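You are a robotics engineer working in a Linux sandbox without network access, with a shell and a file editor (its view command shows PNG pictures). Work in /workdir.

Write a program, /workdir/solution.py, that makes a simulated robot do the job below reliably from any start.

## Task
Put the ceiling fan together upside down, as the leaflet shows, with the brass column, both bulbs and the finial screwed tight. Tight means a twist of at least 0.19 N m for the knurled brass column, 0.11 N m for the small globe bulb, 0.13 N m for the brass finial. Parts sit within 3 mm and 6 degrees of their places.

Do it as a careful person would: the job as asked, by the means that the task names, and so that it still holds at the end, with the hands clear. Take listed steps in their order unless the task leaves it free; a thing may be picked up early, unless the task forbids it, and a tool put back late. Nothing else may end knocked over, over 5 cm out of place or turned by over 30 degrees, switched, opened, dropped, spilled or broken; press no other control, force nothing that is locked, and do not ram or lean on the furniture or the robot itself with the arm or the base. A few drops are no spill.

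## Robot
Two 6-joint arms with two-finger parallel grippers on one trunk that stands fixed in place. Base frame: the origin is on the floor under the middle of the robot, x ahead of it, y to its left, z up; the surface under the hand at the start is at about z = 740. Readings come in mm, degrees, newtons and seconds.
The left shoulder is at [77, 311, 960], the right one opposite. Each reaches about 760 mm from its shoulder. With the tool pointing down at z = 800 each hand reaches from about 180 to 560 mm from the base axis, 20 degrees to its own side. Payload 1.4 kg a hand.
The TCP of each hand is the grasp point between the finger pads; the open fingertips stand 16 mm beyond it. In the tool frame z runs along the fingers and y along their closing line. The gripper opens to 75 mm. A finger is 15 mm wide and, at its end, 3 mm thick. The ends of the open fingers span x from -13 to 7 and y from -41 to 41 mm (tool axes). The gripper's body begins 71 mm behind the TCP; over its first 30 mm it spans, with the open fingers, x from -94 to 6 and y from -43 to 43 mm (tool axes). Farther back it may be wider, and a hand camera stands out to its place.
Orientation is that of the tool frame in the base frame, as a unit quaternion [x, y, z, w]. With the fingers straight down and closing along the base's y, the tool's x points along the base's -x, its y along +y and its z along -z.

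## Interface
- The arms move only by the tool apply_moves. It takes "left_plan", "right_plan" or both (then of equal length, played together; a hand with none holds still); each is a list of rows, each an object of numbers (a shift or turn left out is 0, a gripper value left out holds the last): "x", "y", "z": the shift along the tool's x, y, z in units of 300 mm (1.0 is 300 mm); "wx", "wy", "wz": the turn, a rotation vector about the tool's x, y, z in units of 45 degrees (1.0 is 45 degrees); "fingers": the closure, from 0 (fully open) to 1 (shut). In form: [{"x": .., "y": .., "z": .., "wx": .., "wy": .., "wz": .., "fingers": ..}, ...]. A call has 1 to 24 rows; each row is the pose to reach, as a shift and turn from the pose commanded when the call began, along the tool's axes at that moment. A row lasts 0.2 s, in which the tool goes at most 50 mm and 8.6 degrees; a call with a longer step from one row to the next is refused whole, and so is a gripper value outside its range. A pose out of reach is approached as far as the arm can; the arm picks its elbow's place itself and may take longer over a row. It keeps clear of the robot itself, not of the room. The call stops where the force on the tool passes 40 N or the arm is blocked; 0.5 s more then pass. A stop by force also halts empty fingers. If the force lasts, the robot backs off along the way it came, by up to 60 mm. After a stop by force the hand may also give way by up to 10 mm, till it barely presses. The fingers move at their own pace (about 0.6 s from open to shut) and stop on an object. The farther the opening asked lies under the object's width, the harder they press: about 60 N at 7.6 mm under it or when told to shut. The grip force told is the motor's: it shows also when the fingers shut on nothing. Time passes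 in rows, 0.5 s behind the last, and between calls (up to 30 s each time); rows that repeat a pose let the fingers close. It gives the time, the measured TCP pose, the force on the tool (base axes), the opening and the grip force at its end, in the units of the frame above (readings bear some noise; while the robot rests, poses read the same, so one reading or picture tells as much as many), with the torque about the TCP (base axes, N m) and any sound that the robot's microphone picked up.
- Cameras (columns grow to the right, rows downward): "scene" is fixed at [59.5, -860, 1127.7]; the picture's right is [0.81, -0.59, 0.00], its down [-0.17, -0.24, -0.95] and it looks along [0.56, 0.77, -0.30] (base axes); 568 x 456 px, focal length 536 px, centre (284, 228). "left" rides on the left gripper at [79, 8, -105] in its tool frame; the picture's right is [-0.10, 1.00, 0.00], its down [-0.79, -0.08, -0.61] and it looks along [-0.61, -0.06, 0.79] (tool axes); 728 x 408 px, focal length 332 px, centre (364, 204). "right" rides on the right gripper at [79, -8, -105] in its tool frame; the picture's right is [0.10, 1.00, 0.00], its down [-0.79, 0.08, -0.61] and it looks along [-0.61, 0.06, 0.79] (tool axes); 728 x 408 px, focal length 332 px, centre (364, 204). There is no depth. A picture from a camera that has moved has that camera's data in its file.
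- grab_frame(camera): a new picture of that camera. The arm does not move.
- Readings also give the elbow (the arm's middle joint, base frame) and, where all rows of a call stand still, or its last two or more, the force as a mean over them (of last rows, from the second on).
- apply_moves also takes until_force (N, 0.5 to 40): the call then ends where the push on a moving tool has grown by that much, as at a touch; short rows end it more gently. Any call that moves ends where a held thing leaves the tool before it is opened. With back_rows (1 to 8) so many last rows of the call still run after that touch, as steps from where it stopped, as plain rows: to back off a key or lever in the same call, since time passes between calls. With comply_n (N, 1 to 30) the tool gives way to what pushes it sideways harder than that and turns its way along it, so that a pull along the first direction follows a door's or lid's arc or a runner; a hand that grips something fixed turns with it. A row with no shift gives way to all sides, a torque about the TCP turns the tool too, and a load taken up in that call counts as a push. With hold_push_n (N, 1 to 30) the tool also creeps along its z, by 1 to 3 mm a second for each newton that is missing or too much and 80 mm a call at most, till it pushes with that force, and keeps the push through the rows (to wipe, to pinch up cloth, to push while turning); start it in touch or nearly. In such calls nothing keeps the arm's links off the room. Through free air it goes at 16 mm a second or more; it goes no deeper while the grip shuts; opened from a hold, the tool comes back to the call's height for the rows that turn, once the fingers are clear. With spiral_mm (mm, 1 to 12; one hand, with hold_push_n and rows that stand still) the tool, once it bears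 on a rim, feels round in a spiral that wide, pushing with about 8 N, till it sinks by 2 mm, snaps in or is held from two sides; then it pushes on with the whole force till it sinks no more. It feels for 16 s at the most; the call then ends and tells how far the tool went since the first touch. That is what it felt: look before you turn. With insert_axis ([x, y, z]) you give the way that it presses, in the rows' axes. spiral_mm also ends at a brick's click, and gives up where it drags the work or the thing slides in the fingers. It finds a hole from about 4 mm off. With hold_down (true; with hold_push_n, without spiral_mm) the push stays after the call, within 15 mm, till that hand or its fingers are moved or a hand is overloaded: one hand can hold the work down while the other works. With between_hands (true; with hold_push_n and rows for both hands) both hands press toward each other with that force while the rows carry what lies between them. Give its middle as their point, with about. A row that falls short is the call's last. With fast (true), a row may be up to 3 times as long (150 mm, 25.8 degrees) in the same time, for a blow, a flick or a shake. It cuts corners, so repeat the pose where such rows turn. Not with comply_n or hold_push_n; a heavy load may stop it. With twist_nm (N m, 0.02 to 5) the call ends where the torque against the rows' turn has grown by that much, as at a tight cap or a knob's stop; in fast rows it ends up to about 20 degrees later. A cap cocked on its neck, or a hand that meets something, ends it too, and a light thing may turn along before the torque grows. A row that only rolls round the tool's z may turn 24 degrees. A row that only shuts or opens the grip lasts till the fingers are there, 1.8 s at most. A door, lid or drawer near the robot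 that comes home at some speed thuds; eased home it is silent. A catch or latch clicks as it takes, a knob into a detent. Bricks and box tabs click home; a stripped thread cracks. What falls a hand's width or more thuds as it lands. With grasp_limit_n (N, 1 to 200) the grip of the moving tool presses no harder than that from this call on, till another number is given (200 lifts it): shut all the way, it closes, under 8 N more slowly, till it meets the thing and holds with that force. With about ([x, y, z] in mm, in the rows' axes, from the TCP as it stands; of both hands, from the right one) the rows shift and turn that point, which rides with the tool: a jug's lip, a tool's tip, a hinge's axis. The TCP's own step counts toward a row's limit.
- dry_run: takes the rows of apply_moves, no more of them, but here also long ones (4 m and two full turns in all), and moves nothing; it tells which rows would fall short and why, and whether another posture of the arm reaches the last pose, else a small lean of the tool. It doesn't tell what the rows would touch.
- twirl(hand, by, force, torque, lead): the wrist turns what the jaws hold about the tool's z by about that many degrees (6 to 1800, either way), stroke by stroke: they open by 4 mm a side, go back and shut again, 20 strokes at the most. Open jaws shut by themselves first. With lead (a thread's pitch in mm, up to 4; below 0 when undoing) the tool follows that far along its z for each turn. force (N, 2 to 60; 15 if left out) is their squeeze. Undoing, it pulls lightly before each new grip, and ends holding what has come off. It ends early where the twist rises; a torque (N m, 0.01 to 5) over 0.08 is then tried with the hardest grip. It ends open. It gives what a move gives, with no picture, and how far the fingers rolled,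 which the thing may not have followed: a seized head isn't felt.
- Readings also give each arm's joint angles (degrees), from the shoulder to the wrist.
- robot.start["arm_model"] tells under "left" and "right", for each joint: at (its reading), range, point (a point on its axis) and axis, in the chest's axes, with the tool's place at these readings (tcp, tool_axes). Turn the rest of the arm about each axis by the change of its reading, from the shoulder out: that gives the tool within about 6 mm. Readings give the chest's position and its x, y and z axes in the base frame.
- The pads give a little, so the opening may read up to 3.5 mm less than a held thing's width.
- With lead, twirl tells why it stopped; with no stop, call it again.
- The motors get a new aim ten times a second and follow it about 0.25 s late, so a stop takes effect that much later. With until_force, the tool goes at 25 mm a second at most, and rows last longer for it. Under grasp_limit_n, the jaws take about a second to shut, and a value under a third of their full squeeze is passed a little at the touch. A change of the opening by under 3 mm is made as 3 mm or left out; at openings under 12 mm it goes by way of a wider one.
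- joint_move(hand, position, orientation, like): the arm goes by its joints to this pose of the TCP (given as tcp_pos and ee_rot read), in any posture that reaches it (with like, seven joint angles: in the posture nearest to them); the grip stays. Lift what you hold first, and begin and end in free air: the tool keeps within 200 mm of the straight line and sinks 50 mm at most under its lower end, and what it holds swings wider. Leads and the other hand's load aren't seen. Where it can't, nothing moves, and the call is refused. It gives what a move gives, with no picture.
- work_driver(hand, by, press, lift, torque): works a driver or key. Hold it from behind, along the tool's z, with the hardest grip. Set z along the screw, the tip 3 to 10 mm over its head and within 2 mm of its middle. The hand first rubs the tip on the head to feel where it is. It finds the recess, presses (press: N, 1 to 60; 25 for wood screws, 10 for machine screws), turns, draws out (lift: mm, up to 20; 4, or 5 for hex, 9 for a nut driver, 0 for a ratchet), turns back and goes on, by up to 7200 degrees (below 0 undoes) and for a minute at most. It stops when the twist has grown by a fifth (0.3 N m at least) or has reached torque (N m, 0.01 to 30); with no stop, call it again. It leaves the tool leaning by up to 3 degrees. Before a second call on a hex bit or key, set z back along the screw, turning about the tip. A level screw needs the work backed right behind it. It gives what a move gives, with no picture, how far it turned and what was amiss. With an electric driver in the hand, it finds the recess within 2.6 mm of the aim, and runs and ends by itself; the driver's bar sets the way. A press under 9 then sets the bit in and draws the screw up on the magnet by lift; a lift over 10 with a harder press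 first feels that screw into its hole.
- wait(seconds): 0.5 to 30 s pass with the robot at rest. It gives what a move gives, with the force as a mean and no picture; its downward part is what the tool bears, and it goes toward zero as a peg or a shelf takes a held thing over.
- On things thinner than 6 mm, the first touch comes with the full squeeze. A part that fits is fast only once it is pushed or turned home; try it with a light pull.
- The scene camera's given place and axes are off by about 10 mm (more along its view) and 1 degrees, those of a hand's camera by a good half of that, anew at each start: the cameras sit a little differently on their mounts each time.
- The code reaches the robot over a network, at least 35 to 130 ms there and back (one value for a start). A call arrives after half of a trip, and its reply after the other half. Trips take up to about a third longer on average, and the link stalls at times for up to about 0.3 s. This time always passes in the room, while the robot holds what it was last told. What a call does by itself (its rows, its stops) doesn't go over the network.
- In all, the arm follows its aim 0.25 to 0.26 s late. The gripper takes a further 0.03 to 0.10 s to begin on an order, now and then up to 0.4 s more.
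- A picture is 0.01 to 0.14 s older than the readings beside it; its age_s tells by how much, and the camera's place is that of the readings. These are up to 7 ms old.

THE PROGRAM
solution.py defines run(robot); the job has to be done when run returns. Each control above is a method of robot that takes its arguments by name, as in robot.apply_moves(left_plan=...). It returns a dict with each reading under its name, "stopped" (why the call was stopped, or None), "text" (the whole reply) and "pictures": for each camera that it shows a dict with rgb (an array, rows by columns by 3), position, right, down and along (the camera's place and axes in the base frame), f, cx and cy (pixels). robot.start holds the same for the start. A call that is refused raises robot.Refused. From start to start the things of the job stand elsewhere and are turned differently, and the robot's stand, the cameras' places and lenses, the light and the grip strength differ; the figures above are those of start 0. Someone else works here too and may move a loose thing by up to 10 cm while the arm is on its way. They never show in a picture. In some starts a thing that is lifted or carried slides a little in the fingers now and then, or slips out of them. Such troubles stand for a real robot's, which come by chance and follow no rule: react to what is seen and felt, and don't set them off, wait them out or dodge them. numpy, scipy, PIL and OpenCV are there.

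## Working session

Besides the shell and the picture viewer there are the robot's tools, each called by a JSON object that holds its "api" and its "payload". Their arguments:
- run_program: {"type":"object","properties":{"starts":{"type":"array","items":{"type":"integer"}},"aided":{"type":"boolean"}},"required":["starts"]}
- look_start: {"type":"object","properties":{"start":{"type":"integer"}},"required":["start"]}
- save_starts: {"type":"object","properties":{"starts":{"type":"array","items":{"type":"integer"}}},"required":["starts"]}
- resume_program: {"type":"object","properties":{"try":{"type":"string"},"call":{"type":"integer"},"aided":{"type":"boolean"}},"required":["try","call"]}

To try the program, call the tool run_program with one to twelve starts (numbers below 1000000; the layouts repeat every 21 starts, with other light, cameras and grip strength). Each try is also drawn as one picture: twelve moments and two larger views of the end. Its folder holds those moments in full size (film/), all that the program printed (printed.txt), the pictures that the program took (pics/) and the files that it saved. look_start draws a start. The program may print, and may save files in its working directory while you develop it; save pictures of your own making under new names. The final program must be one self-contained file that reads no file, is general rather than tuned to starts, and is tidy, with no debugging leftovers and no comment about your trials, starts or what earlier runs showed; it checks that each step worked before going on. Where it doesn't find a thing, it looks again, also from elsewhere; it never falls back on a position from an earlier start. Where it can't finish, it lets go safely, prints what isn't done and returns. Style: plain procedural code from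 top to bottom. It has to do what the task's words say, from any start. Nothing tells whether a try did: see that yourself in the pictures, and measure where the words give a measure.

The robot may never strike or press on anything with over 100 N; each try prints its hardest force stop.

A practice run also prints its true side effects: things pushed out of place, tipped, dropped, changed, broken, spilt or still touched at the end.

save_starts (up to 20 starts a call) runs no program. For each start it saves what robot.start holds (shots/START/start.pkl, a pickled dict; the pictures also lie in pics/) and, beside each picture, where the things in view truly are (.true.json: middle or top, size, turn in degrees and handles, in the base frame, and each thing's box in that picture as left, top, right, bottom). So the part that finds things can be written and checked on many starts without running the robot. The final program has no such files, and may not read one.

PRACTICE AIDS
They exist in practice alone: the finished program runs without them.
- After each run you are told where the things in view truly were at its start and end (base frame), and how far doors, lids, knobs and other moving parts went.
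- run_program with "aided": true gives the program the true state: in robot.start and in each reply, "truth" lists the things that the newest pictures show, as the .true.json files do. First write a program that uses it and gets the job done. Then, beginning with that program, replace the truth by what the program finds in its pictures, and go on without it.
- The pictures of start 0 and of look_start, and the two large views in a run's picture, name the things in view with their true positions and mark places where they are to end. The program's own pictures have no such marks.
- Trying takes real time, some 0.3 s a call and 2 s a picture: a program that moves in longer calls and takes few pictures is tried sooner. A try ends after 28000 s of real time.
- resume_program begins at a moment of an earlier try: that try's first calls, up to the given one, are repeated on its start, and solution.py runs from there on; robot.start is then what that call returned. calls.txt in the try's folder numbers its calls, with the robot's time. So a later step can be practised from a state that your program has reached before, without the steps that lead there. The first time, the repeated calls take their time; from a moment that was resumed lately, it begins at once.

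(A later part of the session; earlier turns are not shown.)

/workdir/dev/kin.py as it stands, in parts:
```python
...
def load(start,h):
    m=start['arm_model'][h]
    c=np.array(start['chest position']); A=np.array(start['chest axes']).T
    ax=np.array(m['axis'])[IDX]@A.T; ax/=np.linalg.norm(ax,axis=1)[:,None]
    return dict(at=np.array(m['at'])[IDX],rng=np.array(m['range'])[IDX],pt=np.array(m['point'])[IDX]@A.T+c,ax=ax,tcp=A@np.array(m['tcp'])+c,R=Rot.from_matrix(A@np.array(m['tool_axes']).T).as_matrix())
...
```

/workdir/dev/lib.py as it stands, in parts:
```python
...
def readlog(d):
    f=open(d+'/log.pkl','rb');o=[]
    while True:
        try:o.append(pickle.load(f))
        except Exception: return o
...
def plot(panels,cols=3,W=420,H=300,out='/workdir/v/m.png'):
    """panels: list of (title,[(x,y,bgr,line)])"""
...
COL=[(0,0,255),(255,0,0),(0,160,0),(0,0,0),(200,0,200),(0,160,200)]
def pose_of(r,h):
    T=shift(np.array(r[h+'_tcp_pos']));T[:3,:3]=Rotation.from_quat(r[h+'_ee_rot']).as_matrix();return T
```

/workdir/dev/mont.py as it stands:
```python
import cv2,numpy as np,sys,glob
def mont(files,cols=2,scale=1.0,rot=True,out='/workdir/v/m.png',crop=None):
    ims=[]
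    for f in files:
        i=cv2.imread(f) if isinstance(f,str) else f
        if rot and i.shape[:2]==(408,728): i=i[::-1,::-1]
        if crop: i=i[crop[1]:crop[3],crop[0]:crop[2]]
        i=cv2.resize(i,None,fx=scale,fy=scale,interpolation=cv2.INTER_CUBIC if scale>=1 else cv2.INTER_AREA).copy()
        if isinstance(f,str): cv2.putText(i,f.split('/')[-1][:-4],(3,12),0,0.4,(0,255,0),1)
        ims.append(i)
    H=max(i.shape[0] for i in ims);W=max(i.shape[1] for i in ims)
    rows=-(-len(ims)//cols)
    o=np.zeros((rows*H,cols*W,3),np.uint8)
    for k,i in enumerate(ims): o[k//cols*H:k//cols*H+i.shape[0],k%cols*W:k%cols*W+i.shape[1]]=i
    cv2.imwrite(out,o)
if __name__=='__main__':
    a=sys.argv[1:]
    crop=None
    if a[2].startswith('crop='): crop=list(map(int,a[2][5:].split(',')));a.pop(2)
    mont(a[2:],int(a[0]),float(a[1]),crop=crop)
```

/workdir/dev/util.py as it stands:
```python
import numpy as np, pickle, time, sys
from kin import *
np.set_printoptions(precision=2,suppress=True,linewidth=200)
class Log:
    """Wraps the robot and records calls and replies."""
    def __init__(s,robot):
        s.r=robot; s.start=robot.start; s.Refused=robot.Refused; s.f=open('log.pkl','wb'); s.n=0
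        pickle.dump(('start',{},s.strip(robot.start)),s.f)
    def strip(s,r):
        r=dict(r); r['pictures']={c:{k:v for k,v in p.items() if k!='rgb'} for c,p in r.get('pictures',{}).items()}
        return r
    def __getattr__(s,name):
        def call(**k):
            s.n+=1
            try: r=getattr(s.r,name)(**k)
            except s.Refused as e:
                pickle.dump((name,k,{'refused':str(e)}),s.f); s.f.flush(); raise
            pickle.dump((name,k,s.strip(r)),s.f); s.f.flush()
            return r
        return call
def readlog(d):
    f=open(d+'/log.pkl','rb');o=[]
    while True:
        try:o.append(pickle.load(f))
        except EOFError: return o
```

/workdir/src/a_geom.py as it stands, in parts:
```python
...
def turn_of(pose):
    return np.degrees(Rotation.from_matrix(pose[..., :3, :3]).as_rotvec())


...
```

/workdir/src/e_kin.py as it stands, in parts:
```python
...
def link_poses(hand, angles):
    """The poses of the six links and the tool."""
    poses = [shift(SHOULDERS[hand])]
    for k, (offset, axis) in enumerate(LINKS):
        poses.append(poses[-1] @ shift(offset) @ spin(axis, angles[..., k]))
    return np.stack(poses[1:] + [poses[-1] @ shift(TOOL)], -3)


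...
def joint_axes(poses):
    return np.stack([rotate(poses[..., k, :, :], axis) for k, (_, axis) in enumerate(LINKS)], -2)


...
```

View /workdir/v/m.png

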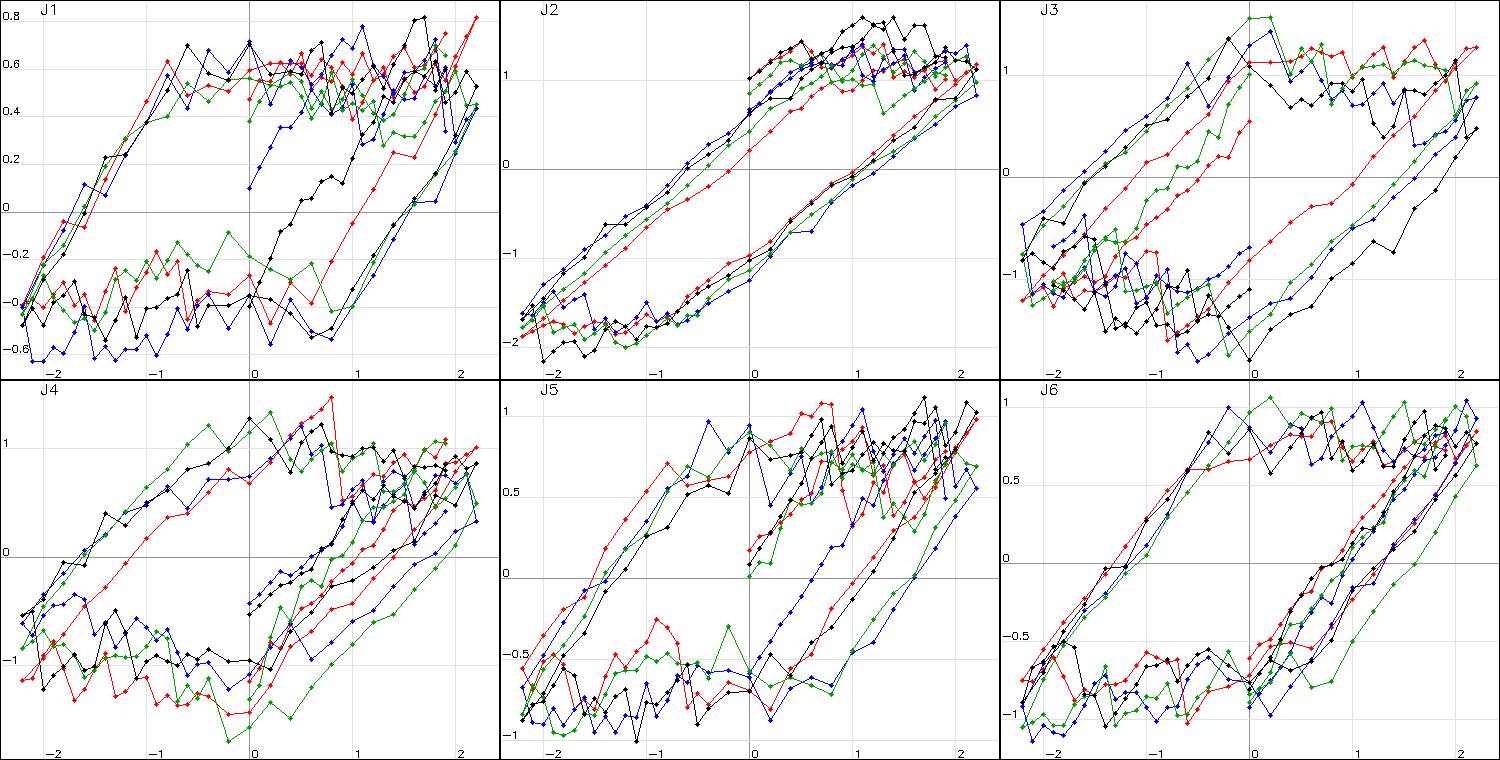

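```bash
cd /workdir/dev && cat > u2.py <<'EOF'
from lib import *
def fused(r,h,res=False):
    q=np.array(r[h+'_joint angles'])[[0,1,3,4,5,6]]-[0,0,0,0,90,0]
    if h=='left': q=q*[-1,1,1,1,-1,-1]
    P=link_poses(h,q);J=np.radians(np.cross(joint_axes(P),P[6,:3,3]-P[:6,:3,3])).T
    e=r[h+'_tcp_pos']-P[6,:3,3]
    if res: return np.r_[e,turn_of(pose_of(r,h)@inv(P[6]))]
    return q+J.T@np.linalg.solve(J@J.T+4*np.eye(3),e)
def L(k):
    o=pickle.load(open(f'../runs/010_start{k}/id.pkl','rb'));log=[r for n,a,r in readlog(f'../runs/010_start{k}')][3:]
    Q=[np.array([fused(r,h) for h in HANDS]) for r in log]
    print('res',np.array([fused(r,'right',1) for r in log]).std(0).round(3))
    return [(d[0],Q[i],d[2],Q[i+1],d[4],d[5],np.array([log[i+1][h+'_tcp_pos'] for h in HANDS])) for i,d in enumerate(o)]
if __name__=='__main__':
  pan=[('J%d'%(j+1),[]) for j in range(6)]
  for k,c0 in ((0,0),(3,2)):
    o=L(k);r=[d for d in o if d[0]=='ramp'];A=np.array([d[2] for d in r]);Q=np.array([d[3] for d in r])
    for i in range(2):
        for j in range(6): pan[j][1].append((A[:,i,j]-A[0,i,j],A[:,i,j]-Q[:,i,j],COL[c0+i],True))
    if k==0:
      for d in o:
        if d[0]!='ramp': print(d[0],d[5],(d[2]-d[3]).ravel(),d[6].ravel())
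  plot(pan,W=500,H=380)
  for k in (1,4,2):
    o=L(k)
    for tag in sorted(set(d[0] for d in o)):
        r=[d for d in o if d[0]==tag];E=np.array([(d[3]-d[4])*np.sign(d[4]-d[1]) for d in r]).reshape(-1,12);E2=np.array([(d[3]-d[4]) for d in r]).reshape(-1,12)
        print(k,tag,'along',E.mean(0),'\n   std',E.std(0),'\n   bias',E2.mean(0),np.array([[d[6][i]-link_poses(h,d[4][i])[6,:3,3] for i,h in enumerate(HANDS)] for d in r]).std(0).ravel())
EOF
python u2.py
```

```text
res [0.21 0.25 0.25 0.05 0.07 0.07]
wait 69.8 [ 0.7   0.93 -0.9   0.99  0.78  0.66  0.36  1.18 -0.65  0.42  0.58  0.83] [ 523.8  157.1  996.8  427.7 -223.6  901.8]
wait 71.6 [ 0.66  0.91 -0.84  0.96  0.76  0.67  0.36  1.12 -0.57  0.37  0.58  0.82] [ 524.   157.3  997.   427.8 -223.5  901.8]
wait 73.1 [ 0.64  0.9  -0.82  0.98  0.77  0.67  0.32  1.11 -0.57  0.37  0.5   0.82] [ 524.2  157.4  997.1  427.8 -223.5  901.8]
wait 74.7 [ 0.65  0.88 -0.78  0.94  0.76  0.67  0.31  1.11 -0.57  0.37  0.5   0.82] [ 524.2  157.3  997.1  427.8 -223.4  901.8]
step 76.2 [-0.36 -1.52  1.24 -1.14 -0.93 -0.83 -0.27 -1.48  0.87 -0.9  -0.71 -1.08] [ 509.1  128.2 1008.2  433.8 -246.   900.6]
wait 77.3 [-0.38 -1.52  1.23 -1.05 -0.83 -0.63 -0.23 -1.43  0.83 -0.7  -0.62 -0.87] [ 509.4  128.4 1008.3  434.6 -246.   900.6]
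wait 78.3 [-0.36 -1.5   1.18 -1.02 -0.83 -0.63 -0.23 -1.43  0.82 -0.71 -0.62 -0.88] [ 509.3  128.3 1008.3  434.5 -246.   900.6]
wait 79.4 [-0.33 -1.5   1.17 -1.03 -0.74 -0.63 -0.2  -1.42  0.82 -0.71 -0.59 -0.88] [ 509.2  128.3 1008.2  434.5 -246.1  900.6]
step 80.8 [ 0.75  1.03 -1.09  1.2   1.46  1.17  0.37  1.43 -1.4   1.02  1.02  1.11] [ 530.   170.4  989.1  423.5 -214.5  897.5]
wait 81.8 [ 0.7   1.01 -1.07  0.94  0.98  0.76  0.32  1.37 -1.31  0.76  0.6   0.82] [ 529.   170.   988.5  423.  -215.5  897.9]
wait 82.9 [ 0.67  1.   -1.05  0.96  0.96  0.77  0.32  1.38 -1.29  0.77  0.6   0.82] [ 529.2  170.1  988.6  423.1 -215.4  898. ]
wait 83.9 [ 0.66  1.   -1.01  0.89  0.96  0.77  0.31  1.38 -1.28  0.78  0.61  0.82] [ 529.2  170.2  988.7  423.2 -215.3  898. ]
step 85.3 [-0.37 -1.77  1.56 -1.65 -1.23 -0.93 -0.36 -1.51  0.76 -0.99 -1.21 -1.17] [ 508.6  127.6 1007.1  433.  -247.   900.2]
wait 86.4 [-0.34 -1.74  1.52 -1.55 -0.84 -0.53 -0.3  -1.48  0.74 -0.73 -0.69 -0.78] [ 509.   128.1 1007.3  434.  -245.9  900. ]
wait 87.4 [-0.34 -1.71  1.48 -1.52 -0.84 -0.53 -0.28 -1.48  0.74 -0.73 -0.7  -0.78] [ 508.9  128.1 1007.3  434.  -246.   900. ]
wait 88.5 [-0.32 -1.71  1.47 -1.52 -0.85 -0.53 -0.28 -1.47  0.73 -0.74 -0.7  -0.78] [ 508.8  128.  1007.2  433.9 -246.1  900. ]
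step 89.8 [ 0.54  1.04 -1.23  1.36  1.17  1.07  0.42  1.42 -1.38  1.06  1.1   1.02] [ 530.2  171.4  988.6  423.7 -214.5  897.4]
wait 90.9 [ 0.52  1.02 -1.23  1.17  0.77  0.77  0.37  1.41 -1.35  0.88  0.62  0.82] [ 529.4  170.8  988.1  423.4 -215.6  897.9]
wait 92.0 [ 0.5   1.01 -1.17  1.14  0.75  0.77  0.34  1.4  -1.31  0.84  0.59  0.72] [ 529.5  170.9  988.3  423.3 -215.5  898. ]
wait 93.0 [ 0.49  1.01 -1.16  1.15  0.75  0.77  0.34  1.41 -1.31  0.83  0.59  0.72] [ 529.6  170.9  988.4  423.3 -215.5  898.1]
res [0.24 0.26 0.2  0.05 0.07 0.06]
res [0.24 0.24 0.23 0.06 0.06 0.06]
1 ff along [-0.04 -0.2  -0.06 -0.05  0.07 -0.16 -0.04 -0.24  0.03  0.19 -0.1  -0.09] 
   std [0.09 0.21 0.29 0.2  0.15 0.12 0.11 0.22 0.31 0.21 0.1  0.13] 
   bias [-0.01  0.05  0.17  0.05  0.01  0.04 -0.04  0.14  0.13  0.01 -0.02 -0.02] [0.84 0.83 1.99 1.65 1.   1.97]
res [0.21 0.25 0.23 0.06 0.06 0.06]
4 ff along [ 0.   -0.15 -0.02  0.01  0.03 -0.14 -0.06 -0.26  0.16  0.13 -0.08 -0.07] 
   std [0.11 0.17 0.36 0.2  0.16 0.12 0.1  0.26 0.33 0.21 0.1  0.13] 
   bias [ 0.    0.05  0.23 -0.01 -0.01  0.05 -0.03  0.15  0.04  0.02 -0.02 -0.04] [0.99 0.77 2.1  1.56 0.93 2.27]
res [0.2  0.24 0.22 0.06 0.06 0.07]
2 fast12 along [-0.04 -0.3  -0.34 -0.06 -0.1  -0.04 -0.06 -0.16 -0.03  0.03 -0.22 -0.13] 
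   std [0.18 0.28 0.47 0.5  0.14 0.15 0.15 0.2  0.41 0.22 0.12 0.18] 
   bias [-0.08  0.1   0.12  0.25 -0.04 -0.04 -0.02  0.18  0.11  0.08  0.09 -0.04] [1.4  1.34 4.14 1.39 1.55 1.97]
2 fast16 along [-0.    0.04  0.06  0.03 -0.03  0.05  0.03  0.01 -0.25 -0.15 -0.01 -0.05] 
   std [0.2  0.3  0.41 0.15 0.17 0.1  0.08 0.3  0.43 0.28 0.07 0.08] 
   bias [-0.08  0.17  0.22 -0.02 -0.14 -0.05 -0.04  0.23  0.04 -0.08 -0.05  0.05] [1.09 1.48 2.72 1.49 0.58 1.61]
2 fast8 along [-0.02 -0.04  0.1  -0.01 -0.08 -0.14 -0.14 -0.29  0.01 -0.17 -0.23 -0.13] 
   std [0.21 0.4  0.6  0.31 0.1  0.12 0.14 0.22 0.42 0.22 0.1  0.19] 
   bias [-0.07  0.1   0.37  0.1   0.06 -0.08  0.    0.18  0.19  0.09  0.12 -0.06] [1.93 1.79 2.47 1.39 1.45 2.56]
```

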